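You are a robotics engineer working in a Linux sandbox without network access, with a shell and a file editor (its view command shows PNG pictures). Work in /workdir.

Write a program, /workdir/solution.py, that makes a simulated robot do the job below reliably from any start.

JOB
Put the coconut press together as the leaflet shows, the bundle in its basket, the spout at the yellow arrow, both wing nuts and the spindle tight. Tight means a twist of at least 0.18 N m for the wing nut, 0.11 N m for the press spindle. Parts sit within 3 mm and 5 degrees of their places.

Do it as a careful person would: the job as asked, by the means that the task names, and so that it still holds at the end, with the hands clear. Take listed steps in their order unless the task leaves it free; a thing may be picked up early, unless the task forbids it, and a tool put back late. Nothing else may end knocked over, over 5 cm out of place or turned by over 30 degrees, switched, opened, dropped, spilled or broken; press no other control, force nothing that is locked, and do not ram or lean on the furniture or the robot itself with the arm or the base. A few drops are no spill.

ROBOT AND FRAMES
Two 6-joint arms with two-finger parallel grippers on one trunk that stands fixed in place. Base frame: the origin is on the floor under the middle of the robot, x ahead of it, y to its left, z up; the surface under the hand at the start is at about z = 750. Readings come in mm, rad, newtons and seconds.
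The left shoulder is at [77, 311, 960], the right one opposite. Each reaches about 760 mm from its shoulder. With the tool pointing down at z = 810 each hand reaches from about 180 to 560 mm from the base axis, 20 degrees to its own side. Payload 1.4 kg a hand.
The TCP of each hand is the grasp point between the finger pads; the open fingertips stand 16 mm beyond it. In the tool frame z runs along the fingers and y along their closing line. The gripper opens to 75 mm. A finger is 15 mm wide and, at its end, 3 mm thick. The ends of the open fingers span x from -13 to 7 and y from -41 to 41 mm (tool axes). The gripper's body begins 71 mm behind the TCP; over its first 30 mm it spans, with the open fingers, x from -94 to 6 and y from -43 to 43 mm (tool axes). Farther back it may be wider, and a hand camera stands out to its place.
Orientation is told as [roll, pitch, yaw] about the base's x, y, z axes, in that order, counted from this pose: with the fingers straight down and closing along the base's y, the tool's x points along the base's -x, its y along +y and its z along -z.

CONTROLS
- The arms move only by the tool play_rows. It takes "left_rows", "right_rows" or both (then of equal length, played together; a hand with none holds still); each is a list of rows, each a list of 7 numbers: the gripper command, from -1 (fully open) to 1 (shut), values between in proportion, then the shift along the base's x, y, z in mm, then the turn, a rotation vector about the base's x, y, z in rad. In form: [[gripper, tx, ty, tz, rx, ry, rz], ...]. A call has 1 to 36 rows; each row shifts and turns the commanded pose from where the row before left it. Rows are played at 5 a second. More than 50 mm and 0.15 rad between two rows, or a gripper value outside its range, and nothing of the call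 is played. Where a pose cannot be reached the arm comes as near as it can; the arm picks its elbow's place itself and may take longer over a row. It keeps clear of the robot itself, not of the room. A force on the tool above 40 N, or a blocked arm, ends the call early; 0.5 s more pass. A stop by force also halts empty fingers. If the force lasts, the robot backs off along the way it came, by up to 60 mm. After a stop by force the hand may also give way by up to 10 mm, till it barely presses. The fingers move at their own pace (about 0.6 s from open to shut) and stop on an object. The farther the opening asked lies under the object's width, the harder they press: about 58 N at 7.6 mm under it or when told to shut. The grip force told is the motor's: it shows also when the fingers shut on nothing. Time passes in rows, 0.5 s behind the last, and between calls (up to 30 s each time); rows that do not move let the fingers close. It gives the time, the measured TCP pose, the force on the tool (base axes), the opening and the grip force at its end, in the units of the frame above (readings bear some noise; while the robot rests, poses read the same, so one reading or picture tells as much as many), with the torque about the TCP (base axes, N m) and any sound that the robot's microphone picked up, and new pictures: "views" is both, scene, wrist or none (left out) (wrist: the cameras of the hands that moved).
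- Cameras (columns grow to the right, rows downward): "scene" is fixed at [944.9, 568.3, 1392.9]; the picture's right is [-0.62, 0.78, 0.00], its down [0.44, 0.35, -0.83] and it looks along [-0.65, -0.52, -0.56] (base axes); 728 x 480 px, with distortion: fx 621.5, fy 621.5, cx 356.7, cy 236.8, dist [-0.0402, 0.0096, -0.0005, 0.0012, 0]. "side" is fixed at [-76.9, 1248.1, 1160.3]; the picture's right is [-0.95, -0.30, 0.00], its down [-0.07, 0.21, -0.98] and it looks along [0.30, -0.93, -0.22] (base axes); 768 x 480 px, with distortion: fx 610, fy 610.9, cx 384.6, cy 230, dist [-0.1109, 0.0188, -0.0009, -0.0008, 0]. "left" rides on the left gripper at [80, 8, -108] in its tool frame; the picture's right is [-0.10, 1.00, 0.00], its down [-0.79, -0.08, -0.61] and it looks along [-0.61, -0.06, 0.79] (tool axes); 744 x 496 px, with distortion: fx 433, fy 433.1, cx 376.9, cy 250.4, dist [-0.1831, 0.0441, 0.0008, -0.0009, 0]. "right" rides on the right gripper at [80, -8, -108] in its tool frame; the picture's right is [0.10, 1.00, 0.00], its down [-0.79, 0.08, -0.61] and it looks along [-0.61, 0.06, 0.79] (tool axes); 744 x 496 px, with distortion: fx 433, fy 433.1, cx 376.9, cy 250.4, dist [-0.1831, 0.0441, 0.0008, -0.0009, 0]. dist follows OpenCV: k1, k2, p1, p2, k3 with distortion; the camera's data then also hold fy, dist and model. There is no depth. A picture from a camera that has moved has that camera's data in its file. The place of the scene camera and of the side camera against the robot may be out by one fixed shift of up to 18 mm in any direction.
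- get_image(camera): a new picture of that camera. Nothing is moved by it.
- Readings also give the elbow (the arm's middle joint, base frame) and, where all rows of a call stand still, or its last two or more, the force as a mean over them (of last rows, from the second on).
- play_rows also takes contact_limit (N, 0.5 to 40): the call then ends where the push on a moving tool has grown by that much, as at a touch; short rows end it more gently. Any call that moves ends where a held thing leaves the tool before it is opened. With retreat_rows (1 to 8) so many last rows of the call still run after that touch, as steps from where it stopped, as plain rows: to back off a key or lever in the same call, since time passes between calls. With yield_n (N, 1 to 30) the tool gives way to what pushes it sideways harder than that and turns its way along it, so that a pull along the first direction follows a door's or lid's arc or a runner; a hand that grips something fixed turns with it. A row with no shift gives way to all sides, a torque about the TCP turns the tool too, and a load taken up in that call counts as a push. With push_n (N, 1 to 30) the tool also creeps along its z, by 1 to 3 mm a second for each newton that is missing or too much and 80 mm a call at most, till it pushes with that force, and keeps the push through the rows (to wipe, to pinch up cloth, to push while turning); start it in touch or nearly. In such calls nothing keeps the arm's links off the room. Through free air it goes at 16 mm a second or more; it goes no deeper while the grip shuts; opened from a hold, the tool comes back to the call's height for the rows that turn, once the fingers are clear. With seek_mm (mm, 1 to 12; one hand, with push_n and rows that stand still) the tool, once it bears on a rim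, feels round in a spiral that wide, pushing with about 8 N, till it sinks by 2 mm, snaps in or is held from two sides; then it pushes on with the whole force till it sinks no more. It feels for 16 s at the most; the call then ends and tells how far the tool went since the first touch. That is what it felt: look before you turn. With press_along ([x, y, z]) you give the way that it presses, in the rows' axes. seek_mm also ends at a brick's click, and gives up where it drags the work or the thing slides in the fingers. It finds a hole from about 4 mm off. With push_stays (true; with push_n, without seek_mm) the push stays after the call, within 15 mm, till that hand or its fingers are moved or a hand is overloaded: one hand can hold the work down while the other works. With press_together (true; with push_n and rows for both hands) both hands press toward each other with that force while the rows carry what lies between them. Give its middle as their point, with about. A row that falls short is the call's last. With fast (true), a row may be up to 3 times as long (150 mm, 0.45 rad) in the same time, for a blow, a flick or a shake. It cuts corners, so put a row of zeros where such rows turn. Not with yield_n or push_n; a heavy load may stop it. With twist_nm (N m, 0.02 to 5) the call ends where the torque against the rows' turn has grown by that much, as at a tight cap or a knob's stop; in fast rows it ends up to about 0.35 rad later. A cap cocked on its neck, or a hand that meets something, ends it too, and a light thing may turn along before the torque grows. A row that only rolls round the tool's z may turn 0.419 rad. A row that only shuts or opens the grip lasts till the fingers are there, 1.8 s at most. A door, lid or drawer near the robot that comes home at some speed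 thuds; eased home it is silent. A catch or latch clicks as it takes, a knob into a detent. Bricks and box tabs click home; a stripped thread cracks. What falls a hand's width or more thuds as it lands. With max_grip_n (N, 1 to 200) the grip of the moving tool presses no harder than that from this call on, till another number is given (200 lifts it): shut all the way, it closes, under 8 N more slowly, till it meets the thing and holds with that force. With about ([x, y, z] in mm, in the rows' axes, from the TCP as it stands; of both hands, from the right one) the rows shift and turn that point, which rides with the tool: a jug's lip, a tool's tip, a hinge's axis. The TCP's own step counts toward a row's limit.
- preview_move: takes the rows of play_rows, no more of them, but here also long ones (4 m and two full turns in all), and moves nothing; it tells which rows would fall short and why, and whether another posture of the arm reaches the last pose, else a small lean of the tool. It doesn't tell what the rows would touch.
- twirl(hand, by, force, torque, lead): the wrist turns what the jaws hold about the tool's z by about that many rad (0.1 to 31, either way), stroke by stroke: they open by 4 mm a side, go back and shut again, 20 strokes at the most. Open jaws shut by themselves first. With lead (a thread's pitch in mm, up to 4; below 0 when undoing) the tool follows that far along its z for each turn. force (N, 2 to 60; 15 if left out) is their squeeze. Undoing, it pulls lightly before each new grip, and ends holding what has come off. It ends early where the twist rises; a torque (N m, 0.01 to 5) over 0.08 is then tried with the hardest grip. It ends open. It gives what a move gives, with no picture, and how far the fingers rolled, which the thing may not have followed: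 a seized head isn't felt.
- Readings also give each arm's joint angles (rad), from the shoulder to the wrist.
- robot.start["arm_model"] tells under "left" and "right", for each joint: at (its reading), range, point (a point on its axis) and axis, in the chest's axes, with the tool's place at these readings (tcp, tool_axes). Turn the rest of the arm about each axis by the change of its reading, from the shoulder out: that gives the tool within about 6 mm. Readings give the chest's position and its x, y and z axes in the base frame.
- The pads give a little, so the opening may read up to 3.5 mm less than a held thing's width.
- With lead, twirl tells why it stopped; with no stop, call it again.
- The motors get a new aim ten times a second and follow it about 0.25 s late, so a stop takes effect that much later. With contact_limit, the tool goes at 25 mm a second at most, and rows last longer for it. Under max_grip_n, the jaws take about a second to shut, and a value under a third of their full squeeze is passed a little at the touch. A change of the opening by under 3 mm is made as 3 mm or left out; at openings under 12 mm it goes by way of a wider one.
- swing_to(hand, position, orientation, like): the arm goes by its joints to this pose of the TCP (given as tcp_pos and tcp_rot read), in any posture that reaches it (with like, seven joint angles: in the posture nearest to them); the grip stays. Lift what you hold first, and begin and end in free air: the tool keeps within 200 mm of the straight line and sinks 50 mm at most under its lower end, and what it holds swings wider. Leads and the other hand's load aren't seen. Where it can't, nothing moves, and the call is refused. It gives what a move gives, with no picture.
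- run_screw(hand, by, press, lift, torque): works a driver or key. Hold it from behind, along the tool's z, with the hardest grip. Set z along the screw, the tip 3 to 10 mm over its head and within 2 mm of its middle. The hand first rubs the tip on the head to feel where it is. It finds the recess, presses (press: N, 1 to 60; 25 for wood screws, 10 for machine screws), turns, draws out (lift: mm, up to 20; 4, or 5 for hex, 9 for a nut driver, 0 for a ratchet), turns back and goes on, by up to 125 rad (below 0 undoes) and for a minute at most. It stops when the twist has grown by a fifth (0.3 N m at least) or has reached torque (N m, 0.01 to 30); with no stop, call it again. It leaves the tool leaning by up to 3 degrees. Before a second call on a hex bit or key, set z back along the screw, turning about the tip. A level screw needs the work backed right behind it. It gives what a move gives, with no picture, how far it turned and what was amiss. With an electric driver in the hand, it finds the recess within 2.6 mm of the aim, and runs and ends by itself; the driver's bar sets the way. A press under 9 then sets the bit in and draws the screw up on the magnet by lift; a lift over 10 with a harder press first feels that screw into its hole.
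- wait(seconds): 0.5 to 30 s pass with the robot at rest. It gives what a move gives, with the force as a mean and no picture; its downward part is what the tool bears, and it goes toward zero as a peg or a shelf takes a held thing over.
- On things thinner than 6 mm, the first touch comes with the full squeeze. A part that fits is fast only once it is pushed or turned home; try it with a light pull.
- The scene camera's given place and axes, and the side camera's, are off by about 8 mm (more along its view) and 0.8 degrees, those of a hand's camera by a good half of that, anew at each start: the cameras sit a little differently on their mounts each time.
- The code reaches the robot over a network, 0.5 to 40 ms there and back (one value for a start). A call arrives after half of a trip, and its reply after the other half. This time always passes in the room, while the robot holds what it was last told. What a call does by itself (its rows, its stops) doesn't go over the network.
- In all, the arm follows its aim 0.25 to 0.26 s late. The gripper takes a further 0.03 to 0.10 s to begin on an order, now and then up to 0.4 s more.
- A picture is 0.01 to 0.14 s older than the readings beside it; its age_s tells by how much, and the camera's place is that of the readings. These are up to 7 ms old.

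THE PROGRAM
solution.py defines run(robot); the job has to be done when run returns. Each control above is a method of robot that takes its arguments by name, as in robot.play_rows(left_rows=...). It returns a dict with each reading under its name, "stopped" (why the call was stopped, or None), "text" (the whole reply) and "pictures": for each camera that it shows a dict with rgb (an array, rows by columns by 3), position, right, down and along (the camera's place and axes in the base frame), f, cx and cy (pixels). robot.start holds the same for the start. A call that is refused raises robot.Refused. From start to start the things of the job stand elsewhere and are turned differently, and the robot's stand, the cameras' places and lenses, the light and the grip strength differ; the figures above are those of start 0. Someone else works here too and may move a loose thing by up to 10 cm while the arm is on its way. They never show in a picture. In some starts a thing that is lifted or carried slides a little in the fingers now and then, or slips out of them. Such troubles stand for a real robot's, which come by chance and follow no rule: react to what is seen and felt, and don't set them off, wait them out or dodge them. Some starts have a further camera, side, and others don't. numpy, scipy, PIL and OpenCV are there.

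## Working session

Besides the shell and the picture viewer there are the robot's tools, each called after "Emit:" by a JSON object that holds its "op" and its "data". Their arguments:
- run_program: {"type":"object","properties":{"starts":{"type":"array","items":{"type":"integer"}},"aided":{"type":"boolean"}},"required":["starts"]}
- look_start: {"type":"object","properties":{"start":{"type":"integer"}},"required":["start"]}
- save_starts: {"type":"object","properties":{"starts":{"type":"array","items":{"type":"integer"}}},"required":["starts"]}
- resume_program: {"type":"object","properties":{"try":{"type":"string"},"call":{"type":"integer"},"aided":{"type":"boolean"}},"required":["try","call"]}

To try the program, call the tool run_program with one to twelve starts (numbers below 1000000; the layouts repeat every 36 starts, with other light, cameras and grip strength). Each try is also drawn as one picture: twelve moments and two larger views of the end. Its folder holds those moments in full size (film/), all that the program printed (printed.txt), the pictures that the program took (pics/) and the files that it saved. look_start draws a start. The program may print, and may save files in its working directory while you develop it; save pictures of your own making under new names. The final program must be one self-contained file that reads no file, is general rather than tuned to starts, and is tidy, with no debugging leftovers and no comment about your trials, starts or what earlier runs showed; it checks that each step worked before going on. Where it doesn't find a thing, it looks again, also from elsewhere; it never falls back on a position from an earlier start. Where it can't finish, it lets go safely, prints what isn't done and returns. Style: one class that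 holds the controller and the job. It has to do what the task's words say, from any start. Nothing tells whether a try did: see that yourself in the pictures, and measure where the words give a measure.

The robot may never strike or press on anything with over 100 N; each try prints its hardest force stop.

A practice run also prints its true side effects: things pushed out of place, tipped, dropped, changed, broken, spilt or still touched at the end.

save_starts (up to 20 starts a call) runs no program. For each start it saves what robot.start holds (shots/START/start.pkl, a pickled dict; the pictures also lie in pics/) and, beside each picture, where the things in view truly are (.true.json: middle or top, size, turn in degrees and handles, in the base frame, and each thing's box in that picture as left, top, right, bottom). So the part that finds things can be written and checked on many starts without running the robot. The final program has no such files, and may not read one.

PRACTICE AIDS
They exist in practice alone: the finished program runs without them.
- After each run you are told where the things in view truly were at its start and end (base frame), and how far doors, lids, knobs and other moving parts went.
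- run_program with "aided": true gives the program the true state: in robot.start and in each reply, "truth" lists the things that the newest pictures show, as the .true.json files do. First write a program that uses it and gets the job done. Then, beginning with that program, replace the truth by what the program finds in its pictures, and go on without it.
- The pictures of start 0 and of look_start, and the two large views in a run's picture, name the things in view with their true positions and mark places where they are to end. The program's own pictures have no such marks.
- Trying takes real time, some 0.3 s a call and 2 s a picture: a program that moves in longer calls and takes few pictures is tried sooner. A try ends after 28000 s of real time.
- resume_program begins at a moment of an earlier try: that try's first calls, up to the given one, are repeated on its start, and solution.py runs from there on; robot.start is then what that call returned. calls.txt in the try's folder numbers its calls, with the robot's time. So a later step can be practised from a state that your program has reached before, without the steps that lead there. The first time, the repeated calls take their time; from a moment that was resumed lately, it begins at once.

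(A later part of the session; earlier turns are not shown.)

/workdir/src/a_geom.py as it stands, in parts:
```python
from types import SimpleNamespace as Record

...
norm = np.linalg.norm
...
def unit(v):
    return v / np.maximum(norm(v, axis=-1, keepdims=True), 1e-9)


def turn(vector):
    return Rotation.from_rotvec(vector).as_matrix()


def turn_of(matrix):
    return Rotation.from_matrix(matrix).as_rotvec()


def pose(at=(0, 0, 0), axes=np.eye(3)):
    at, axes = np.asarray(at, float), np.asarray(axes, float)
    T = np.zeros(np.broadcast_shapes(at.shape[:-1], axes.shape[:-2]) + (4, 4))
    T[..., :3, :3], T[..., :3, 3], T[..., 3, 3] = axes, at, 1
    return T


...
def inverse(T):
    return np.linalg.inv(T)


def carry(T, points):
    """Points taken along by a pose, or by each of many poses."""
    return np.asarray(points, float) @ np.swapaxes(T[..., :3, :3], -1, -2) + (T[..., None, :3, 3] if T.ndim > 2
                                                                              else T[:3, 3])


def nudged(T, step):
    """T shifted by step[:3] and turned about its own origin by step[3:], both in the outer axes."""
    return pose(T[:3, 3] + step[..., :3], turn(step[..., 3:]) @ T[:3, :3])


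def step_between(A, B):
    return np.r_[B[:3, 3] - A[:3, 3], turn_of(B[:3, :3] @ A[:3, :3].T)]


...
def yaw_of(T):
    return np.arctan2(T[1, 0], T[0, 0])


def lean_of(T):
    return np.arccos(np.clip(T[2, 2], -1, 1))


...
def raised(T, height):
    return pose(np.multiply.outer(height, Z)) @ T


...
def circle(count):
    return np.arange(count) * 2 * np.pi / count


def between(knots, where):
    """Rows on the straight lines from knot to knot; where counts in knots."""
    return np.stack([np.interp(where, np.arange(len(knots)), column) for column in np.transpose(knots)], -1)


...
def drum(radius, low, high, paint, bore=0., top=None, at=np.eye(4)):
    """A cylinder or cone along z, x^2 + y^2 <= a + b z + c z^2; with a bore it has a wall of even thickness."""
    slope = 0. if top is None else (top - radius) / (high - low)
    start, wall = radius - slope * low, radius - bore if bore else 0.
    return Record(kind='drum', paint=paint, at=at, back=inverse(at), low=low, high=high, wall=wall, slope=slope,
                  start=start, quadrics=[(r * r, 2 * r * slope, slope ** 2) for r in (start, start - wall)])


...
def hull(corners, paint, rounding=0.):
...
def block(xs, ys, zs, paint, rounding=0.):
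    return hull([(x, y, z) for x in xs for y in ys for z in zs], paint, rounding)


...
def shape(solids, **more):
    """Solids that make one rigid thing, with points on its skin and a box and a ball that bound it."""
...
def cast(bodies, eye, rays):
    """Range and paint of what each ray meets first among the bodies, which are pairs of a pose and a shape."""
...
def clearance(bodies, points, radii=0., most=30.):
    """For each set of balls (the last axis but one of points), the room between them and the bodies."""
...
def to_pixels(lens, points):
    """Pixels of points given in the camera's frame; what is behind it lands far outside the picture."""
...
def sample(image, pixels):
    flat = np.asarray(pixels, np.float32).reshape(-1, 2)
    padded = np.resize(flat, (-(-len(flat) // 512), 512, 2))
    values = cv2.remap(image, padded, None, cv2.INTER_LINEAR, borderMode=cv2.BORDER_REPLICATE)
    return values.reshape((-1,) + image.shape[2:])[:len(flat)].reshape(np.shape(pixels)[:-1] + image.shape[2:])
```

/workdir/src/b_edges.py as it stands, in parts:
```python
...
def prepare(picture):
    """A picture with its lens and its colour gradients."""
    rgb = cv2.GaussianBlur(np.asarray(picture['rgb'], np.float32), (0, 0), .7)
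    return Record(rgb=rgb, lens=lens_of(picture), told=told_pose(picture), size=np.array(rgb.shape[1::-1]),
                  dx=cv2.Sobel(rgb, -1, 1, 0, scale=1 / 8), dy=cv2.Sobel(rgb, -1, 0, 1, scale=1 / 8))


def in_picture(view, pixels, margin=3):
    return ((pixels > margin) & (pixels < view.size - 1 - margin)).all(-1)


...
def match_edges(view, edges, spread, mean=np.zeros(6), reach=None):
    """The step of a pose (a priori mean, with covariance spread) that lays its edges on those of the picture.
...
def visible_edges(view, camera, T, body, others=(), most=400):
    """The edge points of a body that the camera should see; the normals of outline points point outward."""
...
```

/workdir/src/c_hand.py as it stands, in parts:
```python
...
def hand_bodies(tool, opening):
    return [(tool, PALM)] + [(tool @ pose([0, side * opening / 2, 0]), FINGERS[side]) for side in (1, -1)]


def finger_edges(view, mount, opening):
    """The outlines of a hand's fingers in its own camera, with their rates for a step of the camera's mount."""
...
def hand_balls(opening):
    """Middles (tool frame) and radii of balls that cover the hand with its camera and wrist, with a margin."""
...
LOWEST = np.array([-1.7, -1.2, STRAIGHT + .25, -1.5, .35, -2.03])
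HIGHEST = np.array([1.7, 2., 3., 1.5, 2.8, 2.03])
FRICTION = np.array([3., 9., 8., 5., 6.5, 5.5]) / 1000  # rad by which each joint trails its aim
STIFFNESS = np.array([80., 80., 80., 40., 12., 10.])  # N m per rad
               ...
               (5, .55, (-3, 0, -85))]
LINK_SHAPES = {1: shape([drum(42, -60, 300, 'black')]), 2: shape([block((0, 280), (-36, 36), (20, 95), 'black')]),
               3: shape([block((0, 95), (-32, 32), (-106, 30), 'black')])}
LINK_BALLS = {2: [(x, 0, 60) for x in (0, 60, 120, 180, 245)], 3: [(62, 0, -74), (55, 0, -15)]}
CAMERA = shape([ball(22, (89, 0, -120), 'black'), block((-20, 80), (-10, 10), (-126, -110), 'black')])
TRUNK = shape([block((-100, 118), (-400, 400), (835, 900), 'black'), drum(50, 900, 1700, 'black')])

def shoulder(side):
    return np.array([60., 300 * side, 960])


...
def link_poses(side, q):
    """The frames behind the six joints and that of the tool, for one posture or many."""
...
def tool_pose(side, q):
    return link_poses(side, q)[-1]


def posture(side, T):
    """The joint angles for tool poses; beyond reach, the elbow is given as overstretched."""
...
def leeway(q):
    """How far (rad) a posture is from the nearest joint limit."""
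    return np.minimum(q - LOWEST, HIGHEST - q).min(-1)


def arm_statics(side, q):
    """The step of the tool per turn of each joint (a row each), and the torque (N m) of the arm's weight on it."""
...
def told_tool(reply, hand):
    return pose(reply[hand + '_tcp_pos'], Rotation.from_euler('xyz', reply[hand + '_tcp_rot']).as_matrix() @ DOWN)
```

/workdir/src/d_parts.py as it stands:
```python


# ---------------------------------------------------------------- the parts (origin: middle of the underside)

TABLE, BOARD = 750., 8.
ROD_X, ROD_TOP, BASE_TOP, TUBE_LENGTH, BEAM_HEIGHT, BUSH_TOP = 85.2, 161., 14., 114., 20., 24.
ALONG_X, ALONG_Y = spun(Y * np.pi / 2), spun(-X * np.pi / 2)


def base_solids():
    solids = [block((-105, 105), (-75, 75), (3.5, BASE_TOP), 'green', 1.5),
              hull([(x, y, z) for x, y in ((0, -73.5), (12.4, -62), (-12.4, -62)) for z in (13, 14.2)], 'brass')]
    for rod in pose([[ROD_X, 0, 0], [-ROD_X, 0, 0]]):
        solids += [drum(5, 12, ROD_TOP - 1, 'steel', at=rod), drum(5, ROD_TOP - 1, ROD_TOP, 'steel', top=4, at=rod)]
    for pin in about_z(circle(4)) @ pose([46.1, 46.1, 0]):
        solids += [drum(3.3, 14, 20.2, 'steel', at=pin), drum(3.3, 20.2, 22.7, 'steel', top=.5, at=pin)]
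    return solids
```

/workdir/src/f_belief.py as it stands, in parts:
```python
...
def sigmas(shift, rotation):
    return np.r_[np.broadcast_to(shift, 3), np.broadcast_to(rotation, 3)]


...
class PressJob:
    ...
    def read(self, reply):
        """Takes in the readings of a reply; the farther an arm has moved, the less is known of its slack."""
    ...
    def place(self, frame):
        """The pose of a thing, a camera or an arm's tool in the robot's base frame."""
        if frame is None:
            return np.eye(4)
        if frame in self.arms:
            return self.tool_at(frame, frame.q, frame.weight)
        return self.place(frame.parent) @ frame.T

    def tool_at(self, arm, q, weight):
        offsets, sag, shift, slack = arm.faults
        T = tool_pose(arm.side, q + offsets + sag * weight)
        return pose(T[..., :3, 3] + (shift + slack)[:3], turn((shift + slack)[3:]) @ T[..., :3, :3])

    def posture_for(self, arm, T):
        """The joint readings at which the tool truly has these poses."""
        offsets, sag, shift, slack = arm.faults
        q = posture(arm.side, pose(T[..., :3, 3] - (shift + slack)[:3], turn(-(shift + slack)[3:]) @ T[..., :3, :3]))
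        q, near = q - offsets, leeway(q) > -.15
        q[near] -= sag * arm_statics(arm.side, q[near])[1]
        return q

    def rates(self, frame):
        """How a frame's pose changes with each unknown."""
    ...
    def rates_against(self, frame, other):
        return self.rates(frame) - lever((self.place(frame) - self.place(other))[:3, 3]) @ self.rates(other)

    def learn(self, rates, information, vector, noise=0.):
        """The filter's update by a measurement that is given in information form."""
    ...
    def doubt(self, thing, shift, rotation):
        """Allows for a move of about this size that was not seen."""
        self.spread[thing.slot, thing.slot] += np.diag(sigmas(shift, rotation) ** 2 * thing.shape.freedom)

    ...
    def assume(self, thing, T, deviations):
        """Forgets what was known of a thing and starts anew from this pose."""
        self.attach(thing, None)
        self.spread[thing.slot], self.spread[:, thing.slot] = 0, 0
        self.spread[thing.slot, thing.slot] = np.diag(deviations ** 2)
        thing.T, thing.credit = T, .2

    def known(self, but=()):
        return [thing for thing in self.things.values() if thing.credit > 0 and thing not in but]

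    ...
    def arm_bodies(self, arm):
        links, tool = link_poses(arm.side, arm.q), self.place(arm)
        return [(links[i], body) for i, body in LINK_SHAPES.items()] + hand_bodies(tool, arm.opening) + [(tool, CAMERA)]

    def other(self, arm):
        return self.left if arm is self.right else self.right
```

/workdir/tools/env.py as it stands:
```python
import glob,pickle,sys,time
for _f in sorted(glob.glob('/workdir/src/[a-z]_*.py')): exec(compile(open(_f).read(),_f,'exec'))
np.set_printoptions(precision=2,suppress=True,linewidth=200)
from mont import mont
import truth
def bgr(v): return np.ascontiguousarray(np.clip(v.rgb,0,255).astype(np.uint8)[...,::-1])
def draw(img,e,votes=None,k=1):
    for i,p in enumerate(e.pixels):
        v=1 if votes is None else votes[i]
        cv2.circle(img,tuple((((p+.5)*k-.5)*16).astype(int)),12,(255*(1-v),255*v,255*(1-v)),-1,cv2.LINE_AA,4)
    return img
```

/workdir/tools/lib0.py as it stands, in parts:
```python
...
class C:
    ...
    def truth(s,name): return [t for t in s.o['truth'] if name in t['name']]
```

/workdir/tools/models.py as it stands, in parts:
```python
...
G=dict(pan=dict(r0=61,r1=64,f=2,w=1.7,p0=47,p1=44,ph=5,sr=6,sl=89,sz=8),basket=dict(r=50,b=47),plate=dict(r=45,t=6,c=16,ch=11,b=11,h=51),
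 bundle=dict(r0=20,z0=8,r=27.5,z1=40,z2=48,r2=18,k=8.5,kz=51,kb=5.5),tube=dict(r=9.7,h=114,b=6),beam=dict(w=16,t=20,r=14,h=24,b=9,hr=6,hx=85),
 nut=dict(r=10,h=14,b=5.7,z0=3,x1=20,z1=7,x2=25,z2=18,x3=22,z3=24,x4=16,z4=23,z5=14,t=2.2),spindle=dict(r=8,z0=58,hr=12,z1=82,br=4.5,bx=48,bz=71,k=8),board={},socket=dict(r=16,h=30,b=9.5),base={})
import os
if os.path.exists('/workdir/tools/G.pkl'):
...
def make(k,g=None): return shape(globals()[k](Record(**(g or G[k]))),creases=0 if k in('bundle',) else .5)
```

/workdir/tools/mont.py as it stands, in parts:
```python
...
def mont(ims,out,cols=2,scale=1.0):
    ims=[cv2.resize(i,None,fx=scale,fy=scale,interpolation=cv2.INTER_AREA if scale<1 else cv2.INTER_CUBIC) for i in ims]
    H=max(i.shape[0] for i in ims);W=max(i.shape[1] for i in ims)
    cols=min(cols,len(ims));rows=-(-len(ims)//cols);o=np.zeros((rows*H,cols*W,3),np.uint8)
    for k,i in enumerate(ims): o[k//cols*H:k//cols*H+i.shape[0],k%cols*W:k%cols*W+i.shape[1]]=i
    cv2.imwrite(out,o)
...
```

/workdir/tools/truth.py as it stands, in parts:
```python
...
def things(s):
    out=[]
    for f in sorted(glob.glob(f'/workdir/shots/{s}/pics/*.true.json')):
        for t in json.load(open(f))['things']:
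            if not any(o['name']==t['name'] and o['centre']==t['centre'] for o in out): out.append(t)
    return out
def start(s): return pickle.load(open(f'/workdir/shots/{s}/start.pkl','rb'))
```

```bash
cd /workdir/tools; cat > t.py <<'EOF'
from models import *
ims=[]
B=shape([block((-40,200),(-410,410),(815,875),'black'),drum(25,875,1500,'black')])
for s in (0,1,12,16,8,26):
    o=truth.start(s);v=prepare(o['pictures']['scene']);cam=v.told
    T=truth.things(s);t=[t for t in T if 'base' in t['name']][0]
    oth=[]
    for h,sd in (('left',1),('right',-1)):
        tl=told_tool(o,h);L=link_poses(sd,posture(sd,tl));oth+=[(L[i],b) for i,b in LINK_SHAPES.items()]+hand_bodies(tl,75)+[(tl,CAMERA)]
    im=bgr(v)
    for P,b in [(np.eye(4),B),(pose([*t['centre'][:2],750],turn(Z*np.radians(t['yaw']))),make('base'))]+oth:
        e=visible_edges(v,cam,P,b);draw(im,e)
    ims.append(im)
mont(ims,'../tmp/a.png',2)
for s in range(36):
    for t in truth.things(s):
        if t['centre'][0]<262 or ('beam' in t['name'] and t['centre'][0]-105*abs(np.cos(np.radians(t['yaw'])))<220): print(s,t['name'][-6:],t['centre'],t['yaw'],t['tilt'],end='; ')
EOF
cat >> ../src/d_parts.py <<'EOF'
THINGS={}
EOF
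python3 t.py
```

```text
0 bundle [225.0, 395.0, 784.0] -132.0 0; 1 bundle [243.0, 351.0, 784.0] -161.0 0; 1 s beam [230.0, -457.0, 770.0] -172.0 0; 1 ng nut [183.0, -366.0, 770.0] 52.0 0; 2 bundle [248.0, 463.0, 784.0] -13.0 0; 4 basket [259.0, 179.0, 795.0] 122.0 0; 4 bundle [221.0, 305.0, 784.0] 164.0 0; 11 bundle [239.0, 412.0, 784.0] 161.0 0; 11 ng nut [237.0, -349.0, 770.0] 164.0 0; 12 bundle [234.0, 367.0, 784.0] -89.0 0; 12 s beam [281.0, -250.0, 770.0] -15.0 0; 12 ng nut [206.0, -351.0, 770.0] -122.0 0; 12 ng nut [232.0, -506.0, 766.0] 76.0 36; 13 basket [222.0, 237.0, 793.0] -164.0 6; 13 bundle [234.0, 434.0, 784.0] -171.0 0; 13 ng nut [247.0, -196.0, 770.0] -47.0 0; 14 basket [239.0, 259.0, 795.0] -89.0 0; 14 ng nut [258.0, -395.0, 770.0] 88.0 0; 16 s beam [120.0, -608.0, 767.0] -42.0 16; 16 ng nut [202.0, -505.0, 770.0] -84.0 0; 16 pindle [202.0, -578.0, 799.0] -43.0 0; 16  board [188.0, -468.0, 769.0] -133.0 0; 17 basket [236.0, 320.0, 795.0] -107.0 0; 20 ng nut [255.0, -137.0, 760.0] -105.0 90; 24 basket [246.0, 187.0, 795.0] 104.0 0; 24 ng nut [254.0, -391.0, 770.0] 139.0 0; 25 bundle [231.0, 362.0, 782.0] -94.0 19; 26 basket [241.0, 298.0, 795.0] 175.0 0; 26 bundle [233.0, 447.0, 784.0] 174.0 0; 26 ng nut [201.0, -245.0, 759.0] 102.0 127; 27 basket [244.0, 257.0, 795.0] 1.0 0; 27 bundle [204.0, 461.0, 781.0] 178.0 14; 27 ng nut [230.0, -340.0, 770.0] -79.0 0; 30 basket [243.0, 217.0, 795.0] -47.0 0; 30 bundle [226.0, 338.0, 784.0] -5.0 0; 30 ng nut [256.0, -264.0, 770.0] 17.0 0; 
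```

View /workdir/tmp/a.png

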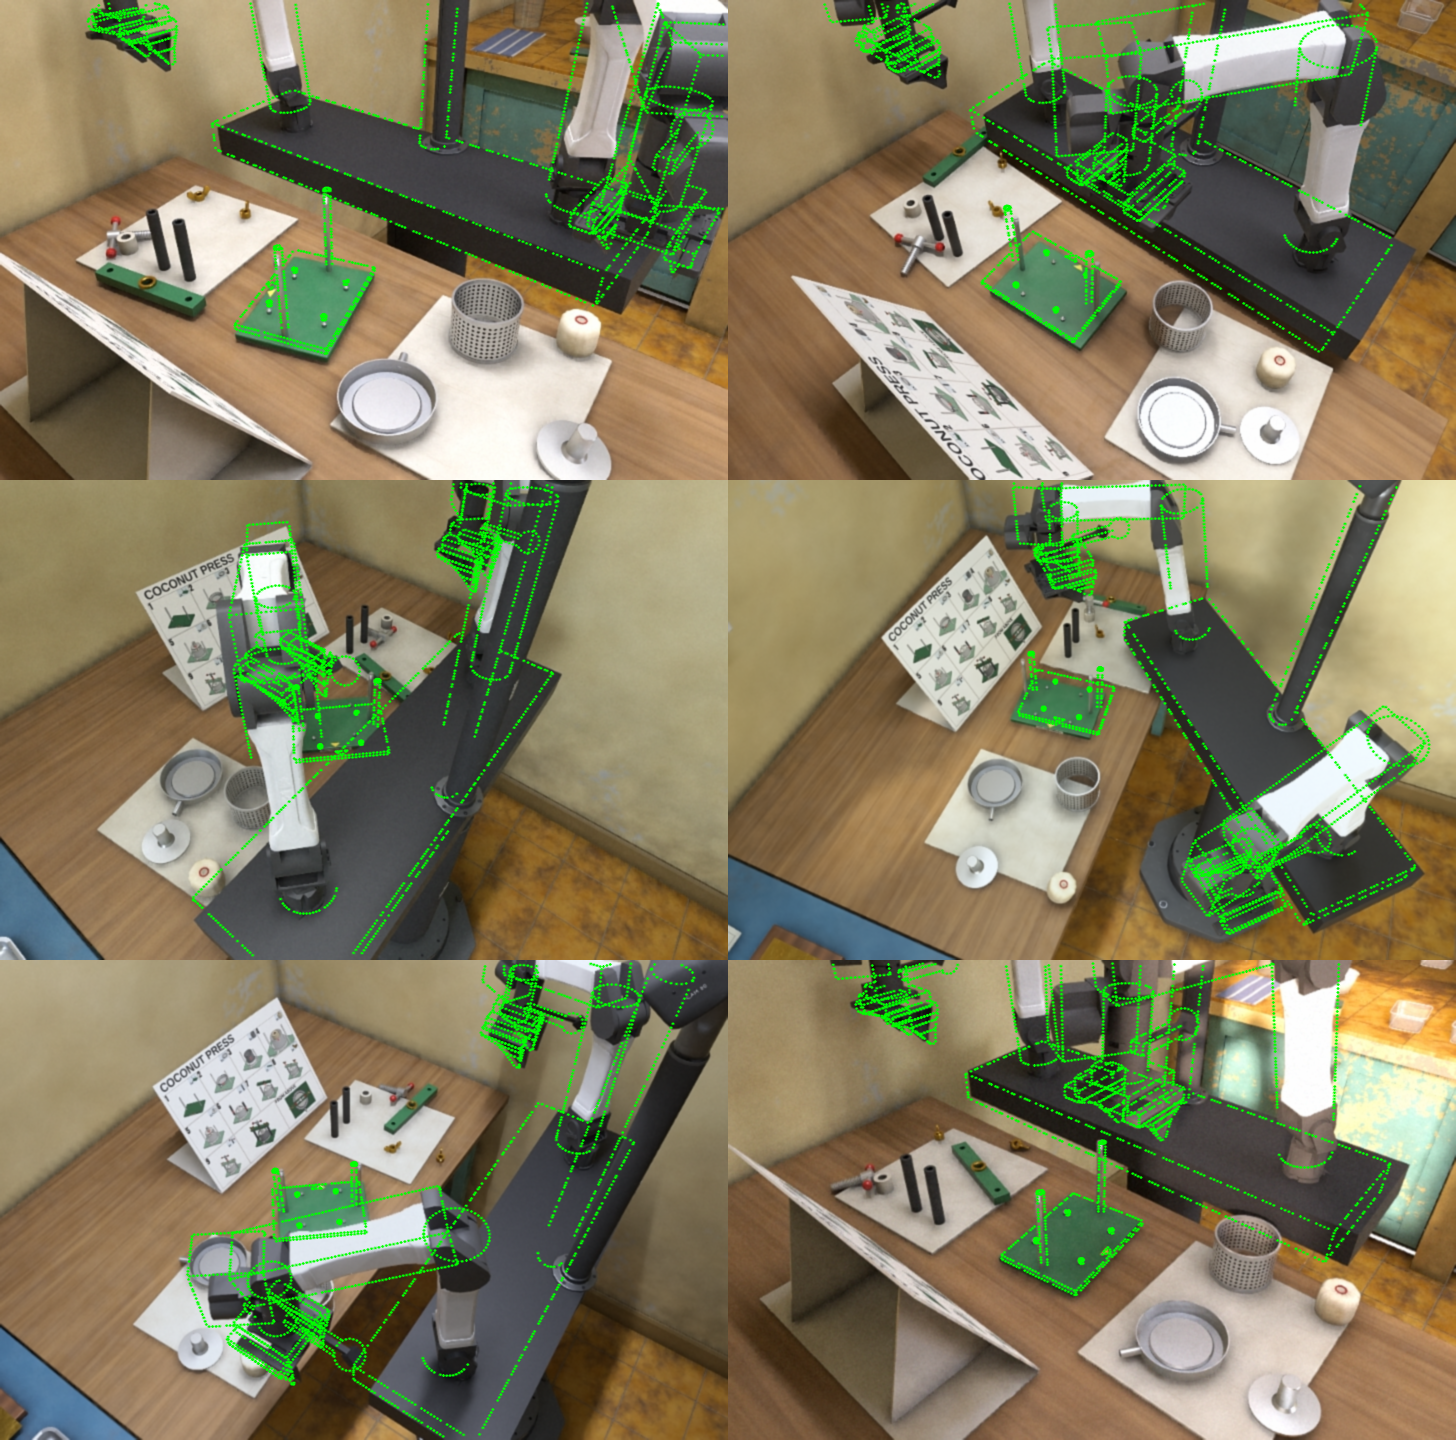

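```bash
cd /workdir/tools; cat >> models.py <<'EOF'
KEY={'press base':'base','spouted drip pan':'pan','punched press basket':'basket','grated coconut bundle':'bundle','pressing plate':'plate','spacer tube':'tube','cross beam':'beam','wing nut':'nut','press spindle':'spindle','coconut press parts board':'board'}
def calib(v,TT):
    cam=v.told;L=[(pose([*t['centre'][:2],750],turn(Z*np.radians(t['yaw']))),make(KEY[t['name']])) for t in TT if KEY.get(t['name']) in('base','board')]
    for it in range(3):
        E=[visible_edges(v,cam,T,b,most=150) for T,b in L];e=Record(**{k:np.concatenate([vars(x)[k] for x in E]) for k in vars(E[0])})
        e.rates=-np.hstack([e.rates[:,:3],np.cross(e.world-cam[:3,3],e.rates[:,:3])])
        r=match_edges(v,e,np.diag(sigmas(14,.012)**2),step_between(cam,v.told));cam=nudged(cam,r.step)
    return cam,r.match
EOF
cat > t.py <<'EOF'
from models import *
ims=[]
xs=np.arange(300,-120,-2.);ys=np.arange(560,-560,-2.)
for s in (0,1,12,16,8,26,3,4,13,27,30,20):
    G_=np.stack([*np.meshgrid(xs,ys,indexing='ij'),np.full((len(xs),len(ys)),893.)],-1)
    v=prepare(truth.start(s)['pictures']['scene']);cam,m=calib(v,truth.things(s))
    px=to_pixels(v.lens,carry(inverse(cam),G_));im=sample(v.rgb,px)*in_picture(v,px)[...,None]
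    im=np.ascontiguousarray((255*(im/255)**.6).astype(np.uint8)[...,::-1])
    for x in (0,100,200): cv2.line(im,(0,int((300-x)/2)),(600,int((300-x)/2)),(255,0,255),1)
    for y in (-400,-300,0,300,400): cv2.line(im,(int((560-y)/2),0),(int((560-y)/2),300),(255,0,255),1)
    cv2.putText(im,'%d %.2f %s'%(s,m,cam[:3,3].round()),(5,20),0,.6,(0,0,255),2);ims.append(im)
mont(ims,'../tmp/a.png',3)
print(truth.start(0).keys())
EOF
python3 t.py
```

```text
dict_keys(['stopped', 'text', 't', 'left_tcp_pos', 'left_tcp_rot', 'left_ft_force', 'left_wrist_torque', 'left_grip_width', 'left_grip_force', 'left_joint angles', 'left_elbow', 'right_tcp_pos', 'right_tcp_rot', 'right_ft_force', 'right_wrist_torque', 'right_grip_width', 'right_grip_force', 'right_joint angles', 'right_elbow', 'chest position', 'chest axes', 'pictures', 'arm_model'])
```

View /workdir/tmp/a.png

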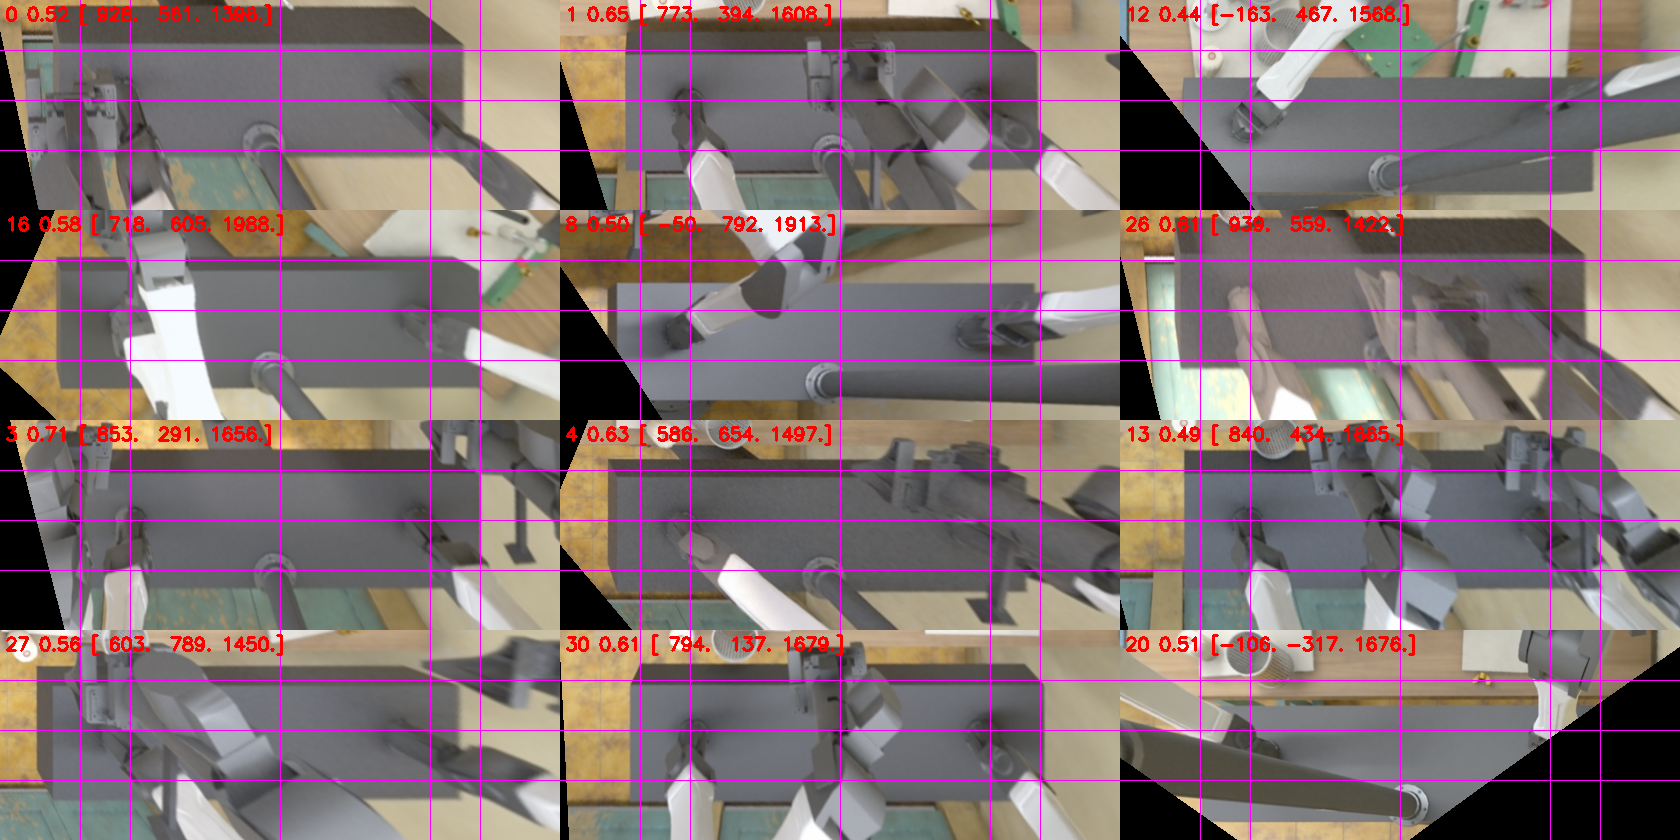

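```bash
cd /workdir; python3 - <<'EOF'
p='src/c_hand.py';s=open(p).read()
s=s.replace("TRUNK = shape([block((-100, 118), (-400, 400), (835, 900), 'black'), drum(50, 900, 1700, 'black')])",
"""TRUNK = shape([block((-60, 162), (-432, 432), (790, 862), 'black'), drum(45, 860, 1700, 'black', at=pose([-25, 0, 0]))]
              + [drum(52, 860, 1000, 'black', at=pose([60, y, 0])) for y in (300, -300)])""")
s=s.replace("drum(42, -60, 300, 'black')","drum(40, -30, 300, 'black')")
open(p,'w').write(s)
EOF
cat > src/g_move.py <<'EOF'

    # ------------------------------------------------------------ moving

    def play(self, arm, aims, **options):
        """Plays a row for each commanded posture; tells why the rows were cut short, or None."""
        for first in range(0, len(aims), 36):
            chunk = np.vstack([arm.aim, aims[first:first + 36]])
            poses = tool_pose(arm.side, chunk)
            rows = [[1 - arm.grip / 37.5, *step_between(A, B).tolist()] for A, B in zip(poses, poses[1:])]
            arm.reply = self.read(self.robot.play_rows(**{arm.name + '_rows': rows}, **options))
            cut = arm.reply['stopped'] or ('a row fell short' if 'short' in arm.reply['text'] else None)
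            arm.aim = arm.q.copy() if cut else chunk[-1]
            if cut:
                return cut
        return None

    def drive(self, arm, path, pace=1., lead=None, **options):
        """Moves through postures, starting and ending gently. The aim leads by what friction holds back."""
        knots = np.vstack([arm.q, path])
        fine = between(knots, np.linspace(0, len(knots) - 1, 16 * len(knots) - 15))
        if lead is None:
            swings = accumulate(np.diff(fine, axis=0) / .003, lambda a, b: np.clip(a + b, -1, 1), initial=np.zeros(6))
            lead = FRICTION * np.array(list(swings)) + self.burden(arm, fine)
        fine = np.vstack([arm.aim, (fine + lead)[1:]])
        poses = tool_pose(arm.side, fine)
        shifts = norm(np.diff(poses[:, :3, 3], axis=0), axis=1) / 44
        turns = norm(turn_of(poses[1:, :3, :3] @ np.swapaxes(poses[:-1, :3, :3], 1, 2)), axis=1) / .135
        effort = np.r_[0, np.cumsum(np.max([shifts, turns, np.abs(np.diff(fine, axis=0)).max(1) / .22], 0))] / pace
        count = int(effort[-1]) + 4
        speeds = np.minimum(1, np.minimum(np.arange(1, count + 1) / 2, np.arange(count, 0, -1) / 4))
        where = np.interp(np.cumsum(speeds) / speeds.sum() * effort[-1], effort, np.arange(len(fine)))
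        return self.play(arm, between(fine, where), **options)

    def burden(self, arm, q):
        """The lead of the aim that bears the weight of what the hand holds."""
        return arm_statics(arm.side, q)[0][..., 2] / STIFFNESS * (arm.load.shape.mass * 9.81e-3 if arm.load else 0)

    def line(self, arm, target):
        start = self.place(arm)
        step = step_between(start, target)
        count = int(max(norm(step[:3]) / 12, norm(step[3:]) / .1)) + 1
        path = self.posture_for(arm, nudged(start, np.outer(np.arange(1, count + 1) / count, step)))
        return np.clip(path, LOWEST, HIGHEST)

    def glide(self, arm, target, pace=.35, **options):
        """Moves the tool along a straight line."""
        return self.drive(arm, self.line(arm, target), pace, **options)

    def arrive(self, arm, target, way, within, tries=4):
        """Backs off a little and comes in again along the way, until the tool is this close to the target.

        Every joint arrives from the same side each time, so that its friction repeats and can be allowed for."""
        goal, before = self.posture_for(arm, np.array([target, pose(-3 * way) @ target]))
        lead = arm.aim - arm.q
        rub = lead - self.burden(arm, goal)
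        heading = np.sign(np.where(np.abs(goal - before) > .001, goal - before, rub))
        lead = np.where(heading * rub > .3 * FRICTION, lead, lead - rub + heading * FRICTION)
        for _ in range(tries):
            if self.miss(arm, target) < within:
                break
            back = heading * (2 * FRICTION + .014)
            self.play(arm, goal + lead - np.outer([1, 1, .55, .2, 0], back))
            lead = lead + np.clip(goal - arm.q, -.015, .015)
        return self.miss(arm, target)

    def miss(self, arm, target):
        step = step_between(self.place(arm), target)
        return max(norm(step[:3]), 50 * norm(step[3:]))

    def set_grip(self, arm, opening, rows=3, **options):
        arm.grip = float(np.clip(opening, 0, 75))
        self.play(arm, np.tile(arm.aim, (rows, 1)), **options)

    def room(self, arm, q, bodies, opening=None, cargo=np.zeros((0, 3))):
        """For each posture, the room that the arm has, with points (tool frame) that it carries."""
        middles, radii = hand_balls(max(arm.opening, arm.grip) if opening is None else opening)
        links = link_poses(arm.side, q)
        points = np.concatenate([carry(self.tool_at(arm, q, arm.weight), np.vstack([middles, cargo]))]
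                                + [carry(links[i], balls) for i, balls in LINK_BALLS.items()], 1)
        radii = np.r_[radii, np.zeros(len(cargo)), np.full(sum(map(len, LINK_BALLS.values())), 45)]
        return np.minimum(clearance(bodies, points, radii), (points[..., 2] - radii).min(1) - self.floor())

    def floor(self):
        """Until the bench has been surveyed, the hands stay above all that may stand on it."""
        return TABLE if self.things['leaflet'].credit > 0 else TABLE + 250

    def obstacles(self, arm, but=()):
        return self.bodies([arm.load, *but]) + self.arm_bodies(self.other(arm))

    def travel(self, arm, goal, pace=1.):
        """Moves to a posture by way of two others, chosen for a short path with much room."""
        bodies = self.obstacles(arm)
        cargo = carry(arm.load.T, arm.load.shape.skin) if arm.load else np.zeros((0, 3))
        ends = np.array([arm.q, goal])
        least = min(5, self.room(arm, ends, bodies, cargo=cargo).min() - 1.5)

        def length(a, b):
            return norm((a - b) * [400, 400, 300, 200, 160, 110], axis=-1)

        def cost(a, b):
            room = self.room(arm, np.linspace(a, b, int(length(a, b) / 12) + 2), bodies, cargo=cargo)
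            return length(a, b) * np.mean(1 + ((30 - room) / 9) ** 2) if room.min() > least else np.inf

        def stops(end, count, reach):
            tool = tool_pose(arm.side, end)
            inward = unit((shoulder(arm.side) - tool[:3, 3]) * [1, 1, 0])
            shares = self.dice.uniform([.1, -.15, 0], [1, .6, .4], (count, 3)) * self.dice.uniform(.2, 1, (count, 1))
            near = posture(arm.side, pose(reach * shares @ [Z, inward, -tool[:3, 2]]) @ tool)
            near = np.clip(near + self.dice.normal(size=near.shape) * (reach - 220) / 1000, LOWEST, HIGHEST)
            return np.vstack([end, near]), np.array([0] + [cost(end, q) + 20 for q in near])

        for reach in (220, 350, 500):
            (firsts, costs_in), (seconds, costs_out) = (stops(end, 12, reach) for end in ends)
            spans = length(firsts[:, None], seconds)
            bounds = costs_in[:, None] + costs_out + spans
            best, path = np.inf, None
            for rank, (i, j) in enumerate(zip(*np.unravel_index(np.argsort(bounds, axis=None), bounds.shape))):
                if bounds[i, j] * (1 + rank / 100) >= best:
                    break
                total = bounds[i, j] - spans[i, j] + cost(firsts[i], seconds[j])
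                if total < best:
                    best, path = total, np.array([firsts[i], seconds[j], goal])
            if path is not None:
                return self.drive(arm, path, pace * (.7 if arm.load else 1))
        return 'no free path'
EOF
cat > src/h_look.py <<'EOF'

    # ------------------------------------------------------------ looking

    def picture(self, arm):
        view = prepare(self.read(self.robot.get_image(camera=arm.name))['pictures'][arm.name])
        view.arm = arm
        if not arm.mounted and arm.load is None:
            self.find_mount(view)
        return view

    def find_mount(self, view):
        """Finds how a camera sits on its hand from the outlines of the fingers."""
        camera = view.arm.camera
        mount, rates = camera.T, np.eye(len(self.spread))[camera.slot]
        for reach in (None, None, 4):
            gone = step_between(camera.T, mount)
            fit = match_edges(view, finger_edges(view, mount, view.arm.opening), np.diag(sigmas(5.5, .006) ** 2),
                              -gone, reach)
            mount = nudged(mount, fit.step)
        if fit.match > .65:
            self.learn(rates, fit.information / 3, (fit.vector + fit.information @ gone) / 3,
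                       np.diag(sigmas(.15, .001) ** 2))
            view.arm.mounted = True

    def blinds(self, arm, but=()):
        """All that may hide something from a hand's camera."""
        return self.bodies(but) + self.arm_bodies(self.other(arm)) + hand_bodies(self.place(arm), arm.opening)

    def track(self, view, thing):
        """Corrects the belief by a thing's edges. Tells whether it is there, or None if the picture cannot show it."""
        camera, T, body = self.place(view.arm.camera), self.place(thing), thing.shape
        rates = self.rates_against(thing, view.arm.camera)
        sight = (T - camera)[:3, 3]
        noise = block_diag(np.eye(3) * .12 ** 2 + np.outer(sight, sight) * (.25 / body.radius) ** 2,
                           np.eye(3) * (.2 / body.radius) ** 2)
        spread = rates @ self.spread @ rates.T + noise
        fit = fit_shape(view, camera, T, body, spread + np.diag(sigmas(1.2, .5 / body.radius) ** 2),
                        self.blinds(view.arm, [thing]))
        if fit is None:
            return None
        shown = min(1., fit.edges.weight.sum() / body.telling)
        if fit.match < body.match + .25 * (1 - shown):
            return None if shown < .6 else False
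        step = step_between(T, fit.T)
        if step @ np.linalg.solve(np.eye(6) + fit.information @ spread, fit.information @ step) > 30:
            self.doubt(thing, norm(step[:3]), norm(step[3:]))
        self.learn(rates, fit.information, fit.vector, noise)
        thing.credit, thing.last = min(1., thing.credit + shown * fit.match), self.place(thing)[:3, 3]
        return True

    def look(self, arm, things):
        """Takes a picture with a hand's camera and tells for each of the things whether it is where it should be."""
        view = self.picture(arm)
        return [self.track(view, thing) for thing in things]

    def viewpoint(self, arm, points, away, but=(), bonus=lambda rays: -rays[:, 2], shun=()):
        """A posture from which the hand's camera sees the points from about that far, or None."""
        points, mount = np.reshape(points, (-1, 3)), arm.camera.T
        axes = Rotation.random(9000, self.dice).as_matrix()
        rays = axes @ mount[:3, :3] @ unit(np.array([0, -.27, 1]))
        ranges = away * self.dice.uniform(.9, 1.5, len(axes)) ** 2
        eyes = points.mean(0) - ranges[:, None] * rays
        q = self.posture_for(arm, pose(eyes - axes @ mount[:3, 3], axes))
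        merit = bonus(rays) - np.abs(np.log(ranges / away)) - .12 * norm(q - arm.q, axis=1) - .2 * axes[:, 2, 2]
        fit = np.flatnonzero((leeway(q) > .1) & (np.abs(q[:, 4] - np.pi / 2) < .9) & (rays[:, 2] < 0))
        fit = fit[np.argsort(-merit[fit])][:400]
        bodies = self.obstacles(arm) + list(shun)
        fit = fit[self.room(arm, q[fit], bodies) > 25] if len(fit) else fit
        for point in points:
            toward = eyes[fit] - point
            merit[fit] -= 2 / len(points) * (cast(self.obstacles(arm, but), point, unit(toward))[0] < ranges[fit])
        return q[fit[np.argmax(merit[fit])]] if len(fit) else None
EOF
sed -i 's/^from types import SimpleNamespace as Record/from itertools import accumulate\nfrom types import SimpleNamespace as Record/' src/a_geom.py
cat > tools/build.py <<'EOF'
import glob,sys
s=''.join(open(f).read() for f in sorted(glob.glob('/workdir/src/[a-z]_*.py')))
for f in sys.argv[1:]: s+='\n'+open('/workdir/tools/'+f+'.py').read()
open('/workdir/solution.py','w').write(s);compile(s,'solution.py','exec');print(s.count('\n'),'lines')
EOF
cat > tools/dev.py <<'EOF'
import pickle,time,traceback,os
np.set_printoptions(precision=2,suppress=True,linewidth=220)
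LOG=open('log.txt','w');NOW=[0,0]
def say(*a): print('%4d %6.1f'%tuple(NOW),*a,file=LOG,flush=True)
class Spy:
    def __init__(s,r): s.r=r;s.start=r.start;s.Refused=r.Refused;s.truth={};s.note(r.start)
    def note(s,o):
        s.o=o;NOW[1]=o.get('t',0)
        for n in {t['name'] for t in o.get('truth',[])}: s.truth[n]=[t for t in o['truth'] if t['name']==n]
    def __getattr__(s,n):
        def f(**k):
            o=getattr(s.r,n)(**k);NOW[0]+=1;s.note(o)
            x=[l for l in o['text'].split('\n') if not l.startswith(('t:','left_','right_','chest','left joints','right joints'))]
            if x and n!='get_image': say('TEXT',n,' | '.join(x)[:700])
            return o
        return f
_fit=fit_shape;LAST=[None]
def fit_shape(*a,**k):
    LAST[0]=_fit(*a,**k);return LAST[0]
def fmt(st): return '[%s]'%' '.join('%.1f'%x for x in st*[1,1,1,57.3,57.3,57.3])
class Dev(PressJob):
    def picture(s,arm):
        v=super().picture(arm);v.n=NOW[0];v.im=np.ascontiguousarray(s.robot.o['pictures'][arm.name]['rgb'][...,::-1]).copy();v.pic=s.robot.o['pictures'][arm.name]
        cv2.imwrite('v%04d.jpg'%v.n,v.im);s.dump('s%04d'%v.n,dict(v.pic,rgb=cv2.imencode('.png',v.im)[1]),arm.name);return v
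    def dump(s,name,*more):
        st=dict(spread=s.spread.astype(np.float64),frames={f.name:{k:(getattr(v,'name',None) if k=='parent' else v) for k,v in vars(f).items() if k!='shape'} for f in s.frames},
          arms={a.name:{k:(getattr(v,'name',None) if k=='load' else v) for k,v in vars(a).items() if k not in('camera','reply')} for a in s.arms},more=more,now=list(NOW),
          rest={k:v for k,v in vars(s).items() if k not in('robot','spread','frames','arms','left','right','things','base')})
        pickle.dump(st,open(name+'.pkl','wb'))
    def load(s,path):
        st=pickle.load(open(path,'rb'));s.spread=st['spread'];by={f.name:f for f in [*s.frames,*s.arms]};by[None]=None;vars(s).update(st['rest'])
        for n,d in [*st['frames'].items(),*st['arms'].items()]: vars(by[n]).update({k:by[v] if k in('parent','load') else v for k,v in d.items()})
        NOW[:]=st['now'];return st['more']
    def track(s,v,t):
        T=s.place(t);t0=time.process_time();r=super().track(v,t);f=LAST[0]
        if f is not None:
            say(' see',v.arm.name[0],t.name,r,'m%.2f w%.0f'%(f.match,f.edges.weight.sum()),fmt(step_between(T,f.T)),'->',s.place(t)[:3,3].round(1),'y%.1f l%.1f'%(57.3*yaw_of(s.place(t)),57.3*lean_of(s.place(t))))
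            for p,n,m,w in zip(f.edges.pixels,f.edges.normals,f.edges.rates@f.step,f.votes): cv2.circle(v.im,tuple(((p+m*n)*16).astype(int)),10,(255*(1-w),255*w*bool(r),255*(1-w*bool(r))),-1,cv2.LINE_AA,4)
            cv2.imwrite('v%04d.jpg'%v.n,v.im)
        return r
    def travel(s,arm,goal,*a,**k):
        t0=time.process_time();r=super().travel(arm,goal,*a,**k);say('travel',arm.name[0],s.place(arm)[:3,3].round(),r or '','err',fmt(step_between(tool_pose(arm.side,goal),arm.told)),'cpu%.1f'%(time.process_time()-t0));return r
    def miss(s,arm,target):
        say('  miss',fmt(step_between(target,s.place(arm))),((arm.aim-arm.q)*1e3).round());return super().miss(arm,target)
def run(robot):
    j=Dev(Spy(robot))
    try: main(j)
    except Exception: say(traceback.format_exc());print(traceback.format_exc()[-600:])
    say('cpu',time.process_time())
EOF
python3 - <<'EOF'
s=open('/workdir/tools/models.py').read()
a=s.index('def pan');b=s.index('import os')
body=s[a:b]
import re
for k in 'pan basket plate bundle tube beam nut spindle board socket base'.split(): body=body.replace('def %s(g)'%k,'def m_%s(g)'%k)
open('/workdir/tools/e6.py','w').write(body+'''
def mk(k): return shape(globals()['m_'+k](Record(**G[k])),creases=0 if k=='bundle' else .5,match=.3,telling=50,mass=.1,freedom=np.array([1,1,0,0,0,1.]) if k in('base','board') else np.ones(6))
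THINGS={k+x:mk(k) for k in G for x in (('','2') if k in('tube','nut','board') else ('',))}
THINGS['leaflet']=shape([hull([(x,y,z) for x,z in((-96,0),(96,0),(50,265)) for y in(-280,280)],'pale')])
KEY={'press base':'base','spouted drip pan':'pan','punched press basket':'basket','grated coconut bundle':'bundle','pressing plate':'plate','spacer tube':'tube','cross beam':'beam','wing nut':'nut','press spindle':'spindle','coconut press parts board':'board'}
def main(j):
    for n,L in j.robot.truth.items():
        if n not in KEY: continue
        for t,x in zip(L,('','2')):
            th=j.things[KEY[n]+x];R=turn(Z*np.radians(t['yaw']))
            if KEY[n]=='spindle': R=R@turn(X*np.radians(t['tilt']))
            j.assume(th,pose(np.array(t['centre'])-R@th.shape.middle,R),sigmas(2,.12 if t['tilt'] else .01))
            if KEY[n] in('base','board'): j.assume(th,pose([*t['centre'][:2],750],R),sigmas([.5,.5,.1],[.001,.001,.01]))
    a,b=j.things['tube'].T,j.things['tube2'].T
    if a[1,3]<b[1,3]: a,b=b,a
    j.assume(j.things['socket'],pose((b+(b-a)*95/60)[:3,3]),sigmas([8,8,.1],.001))
    j.assume(j.things['leaflet'],pose((j.things['board'].T+j.things['board2'].T)[:3,3]/2+[300,0,0]),sigmas(1,.01))
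    for arm in j.arms: j.look(arm,[j.base,j.things['board'],j.things['board2']])
    for arm,names in ((j.left,'pan basket bundle plate'),(j.right,'tube beam nut spindle')):
        home=arm.q.copy()
        for n in names.split():
            th=j.things[n];used=[]
            for k in range(6):
                p=carry(j.place(th),th.shape.middle)
                q=j.viewpoint(arm,p,130+1.3*th.shape.radius,[th],(lambda r:-4*np.max(r@np.array(used).T,1)) if used else (lambda r:-2*r[:,2]))
                if q is None: say('no view');continue
                j.travel(arm,q)
                if k<2:
                    T=raised(j.place(arm),-15.);j.glide(arm,raised(T,50.));j.glide(arm,T);j.arrive(arm,T,-Z,0.,3)
                used.append(unit(p-j.place(arm.camera)[:3,3]))
                j.look(arm,[j.base,j.things['board'],j.things['board2']]+j.known([j.base,j.things['board'],j.things['board2'],j.things['leaflet']]))
        j.travel(arm,home)
''')
EOF
python3 tools/build.py dev e6
```

```text
1049 lines
```

Emit:
{"op": "run_program", "data": {"starts": [0], "aided": true}}

```text
start 0: the program ran to its end; ended at 0 s after 1 calls; force stops 0; side effects: none; picture: runs/009_start0/film.png
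truly, at the start (base frame, mm): press base middle [390.0, 26.0, 830.0], turned 18.0 degrees; spouted drip pan middle [469.0, 241.0, 770.0], turned -70.0 degrees; punched press basket middle [294.0, 282.0, 795.0], turned 101.0 degrees; grated coconut bundle middle [225.0, 395.0, 784.0], turned -132.0 degrees; pressing plate middle [405.0, 471.0, 783.0], turned 98.0 degrees; spacer tube middle [461.0, -179.0, 815.0], turned -83.0 degrees; spacer tube middle [469.0, -239.0, 815.0], turned -83.0 degrees; cross beam middle [527.0, -202.0, 770.0], turned -79.0 degrees; wing nut middle [269.0, -248.0, 770.0], turned -149.0 degrees; wing nut middle [280.0, -373.0, 770.0], turned 165.0 degrees; press spindle middle [454.0, -357.0, 769.0], turned 51.0 degrees; coconut press parts board middle [384.0, 326.0, 754.0], turned -86.0 degrees; coconut press parts board middle [383.0, -275.0, 769.0], turned -83.0 degrees
truly, at the end (base frame, mm): press base middle [390.0, 26.0, 830.0], turned 18.0 degrees; spouted drip pan middle [469.0, 241.0, 770.0], turned -70.0 degrees; punched press basket middle [294.0, 282.0, 795.0], turned 101.0 degrees; grated coconut bundle middle [225.0, 395.0, 784.0], turned -132.0 degrees; pressing plate middle [405.0, 471.0, 783.0], turned 98.0 degrees; spacer tube middle [461.0, -179.0, 815.0], turned -83.0 degrees; spacer tube middle [469.0, -239.0, 815.0], turned -83.0 degrees; cross beam middle [527.0, -202.0, 770.0], turned -79.0 degrees; wing nut middle [269.0, -248.0, 770.0], turned -149.0 degrees; wing nut middle [280.0, -373.0, 770.0], turned 165.0 degrees; press spindle middle [454.0, -357.0, 769.0], turned 51.0 degrees; coconut press parts board middle [384.0, 326.0, 754.0], turned -86.0 degrees; coconut press parts board middle [383.0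, -275.0, 769.0], turned -83.0 degrees
ution.py", line 885, in picture
    view = prepare(self.read(self.robot.get_image(camera=arm.name))['pictures'][arm.name])
                   ~~~~~~~~~^^^^^^^^^^^^^^^^^^^^^^^^^^^^^^^^^^^^^^^
  File "solution.py", line 666, in read
    arm.told, arm.opening = told_tool(reply, arm.name), reply[arm.name + '_grip_width']
                            ~~~~~~~~~^^^^^^^^^^^^^^^^^
  File "solution.py", line 595, in told_tool
    return pose(reply[hand + '_tcp_pos'], Rotation.from_euler('xyz', reply[hand + '_tcp_rot']).as_matrix() @ DOWN)
                ~~~~~^^^^^^^^^^^^^^^^^^^
KeyError: 'left_tcp_pos'
```

```bash
cd /workdir; sed -i "s/prepare(self.read(self.robot.get_image(camera=arm.name))\['pictures'\]/prepare(self.robot.get_image(camera=arm.name)['pictures']/" src/h_look.py; sed -i "s/NOW\[1\]=o.get('t',0)/NOW[1]=o.get('t',NOW[1])/" tools/dev.py; python3 tools/build.py dev e6
```

```text
1049 lines
```

Emit:
{"op": "run_program", "data": {"starts": [0], "aided": true}}

```text
start 0: the program ran to its end; ended at 368 s after 180 calls; force stops 0; side effects: none; picture: runs/010_start0/film.png
truly, at the start (base frame, mm): press base middle [390.0, 26.0, 830.0], turned 18.0 degrees; spouted drip pan middle [469.0, 241.0, 770.0], turned -70.0 degrees; punched press basket middle [294.0, 282.0, 795.0], turned 101.0 degrees; grated coconut bundle middle [225.0, 395.0, 784.0], turned -132.0 degrees; pressing plate middle [405.0, 471.0, 783.0], turned 98.0 degrees; spacer tube middle [461.0, -179.0, 815.0], turned -83.0 degrees; spacer tube middle [469.0, -239.0, 815.0], turned -83.0 degrees; cross beam middle [527.0, -202.0, 770.0], turned -79.0 degrees; wing nut middle [269.0, -248.0, 770.0], turned -149.0 degrees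; wing nut middle [280.0, -373.0, 770.0], turned 165.0 degrees; press spindle middle [454.0, -357.0, 769.0], turned 51.0 degrees; coconut press parts board middle [384.0, 326.0, 754.0], turned -86.0 degrees; coconut press parts board middle [383.0, -275.0, 769.0], turned -83.0 degrees
truly, at the end (base frame, mm): press base middle [390.0, 26.0, 830.0], turned 18.0 degrees; spouted drip pan middle [469.0, 241.0, 770.0], turned -70.0 degrees; punched press basket middle [294.0, 282.0, 795.0], turned 101.0 degrees; grated coconut bundle middle [225.0, 395.0, 784.0], turned -132.0 degrees; pressing plate middle [405.0, 471.0, 783.0], turned 98.0 degrees; spacer tube middle [461.0, -179.0, 815.0], turned -83.0 degrees; spacer tube middle [469.0, -239.0, 815.0], turned -83.0 degrees; cross beam middle [527.0, -202.0, 770.0], turned -79.0 degrees; wing nut middle [269.0, -248.0, 770.0], turned -149.0 degrees; wing nut middle [280.0, -373.0, 770.0], turned 165.0 degrees; press spindle middle [454.0, -357.0, 769.0], turned 51.0 degrees; coconut press parts board middle [384.0, 326.0, 754.0], turned -86.0 degrees; coconut press parts board middle [383.0, -275.0, 769.0], turned -83.0 degrees
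```

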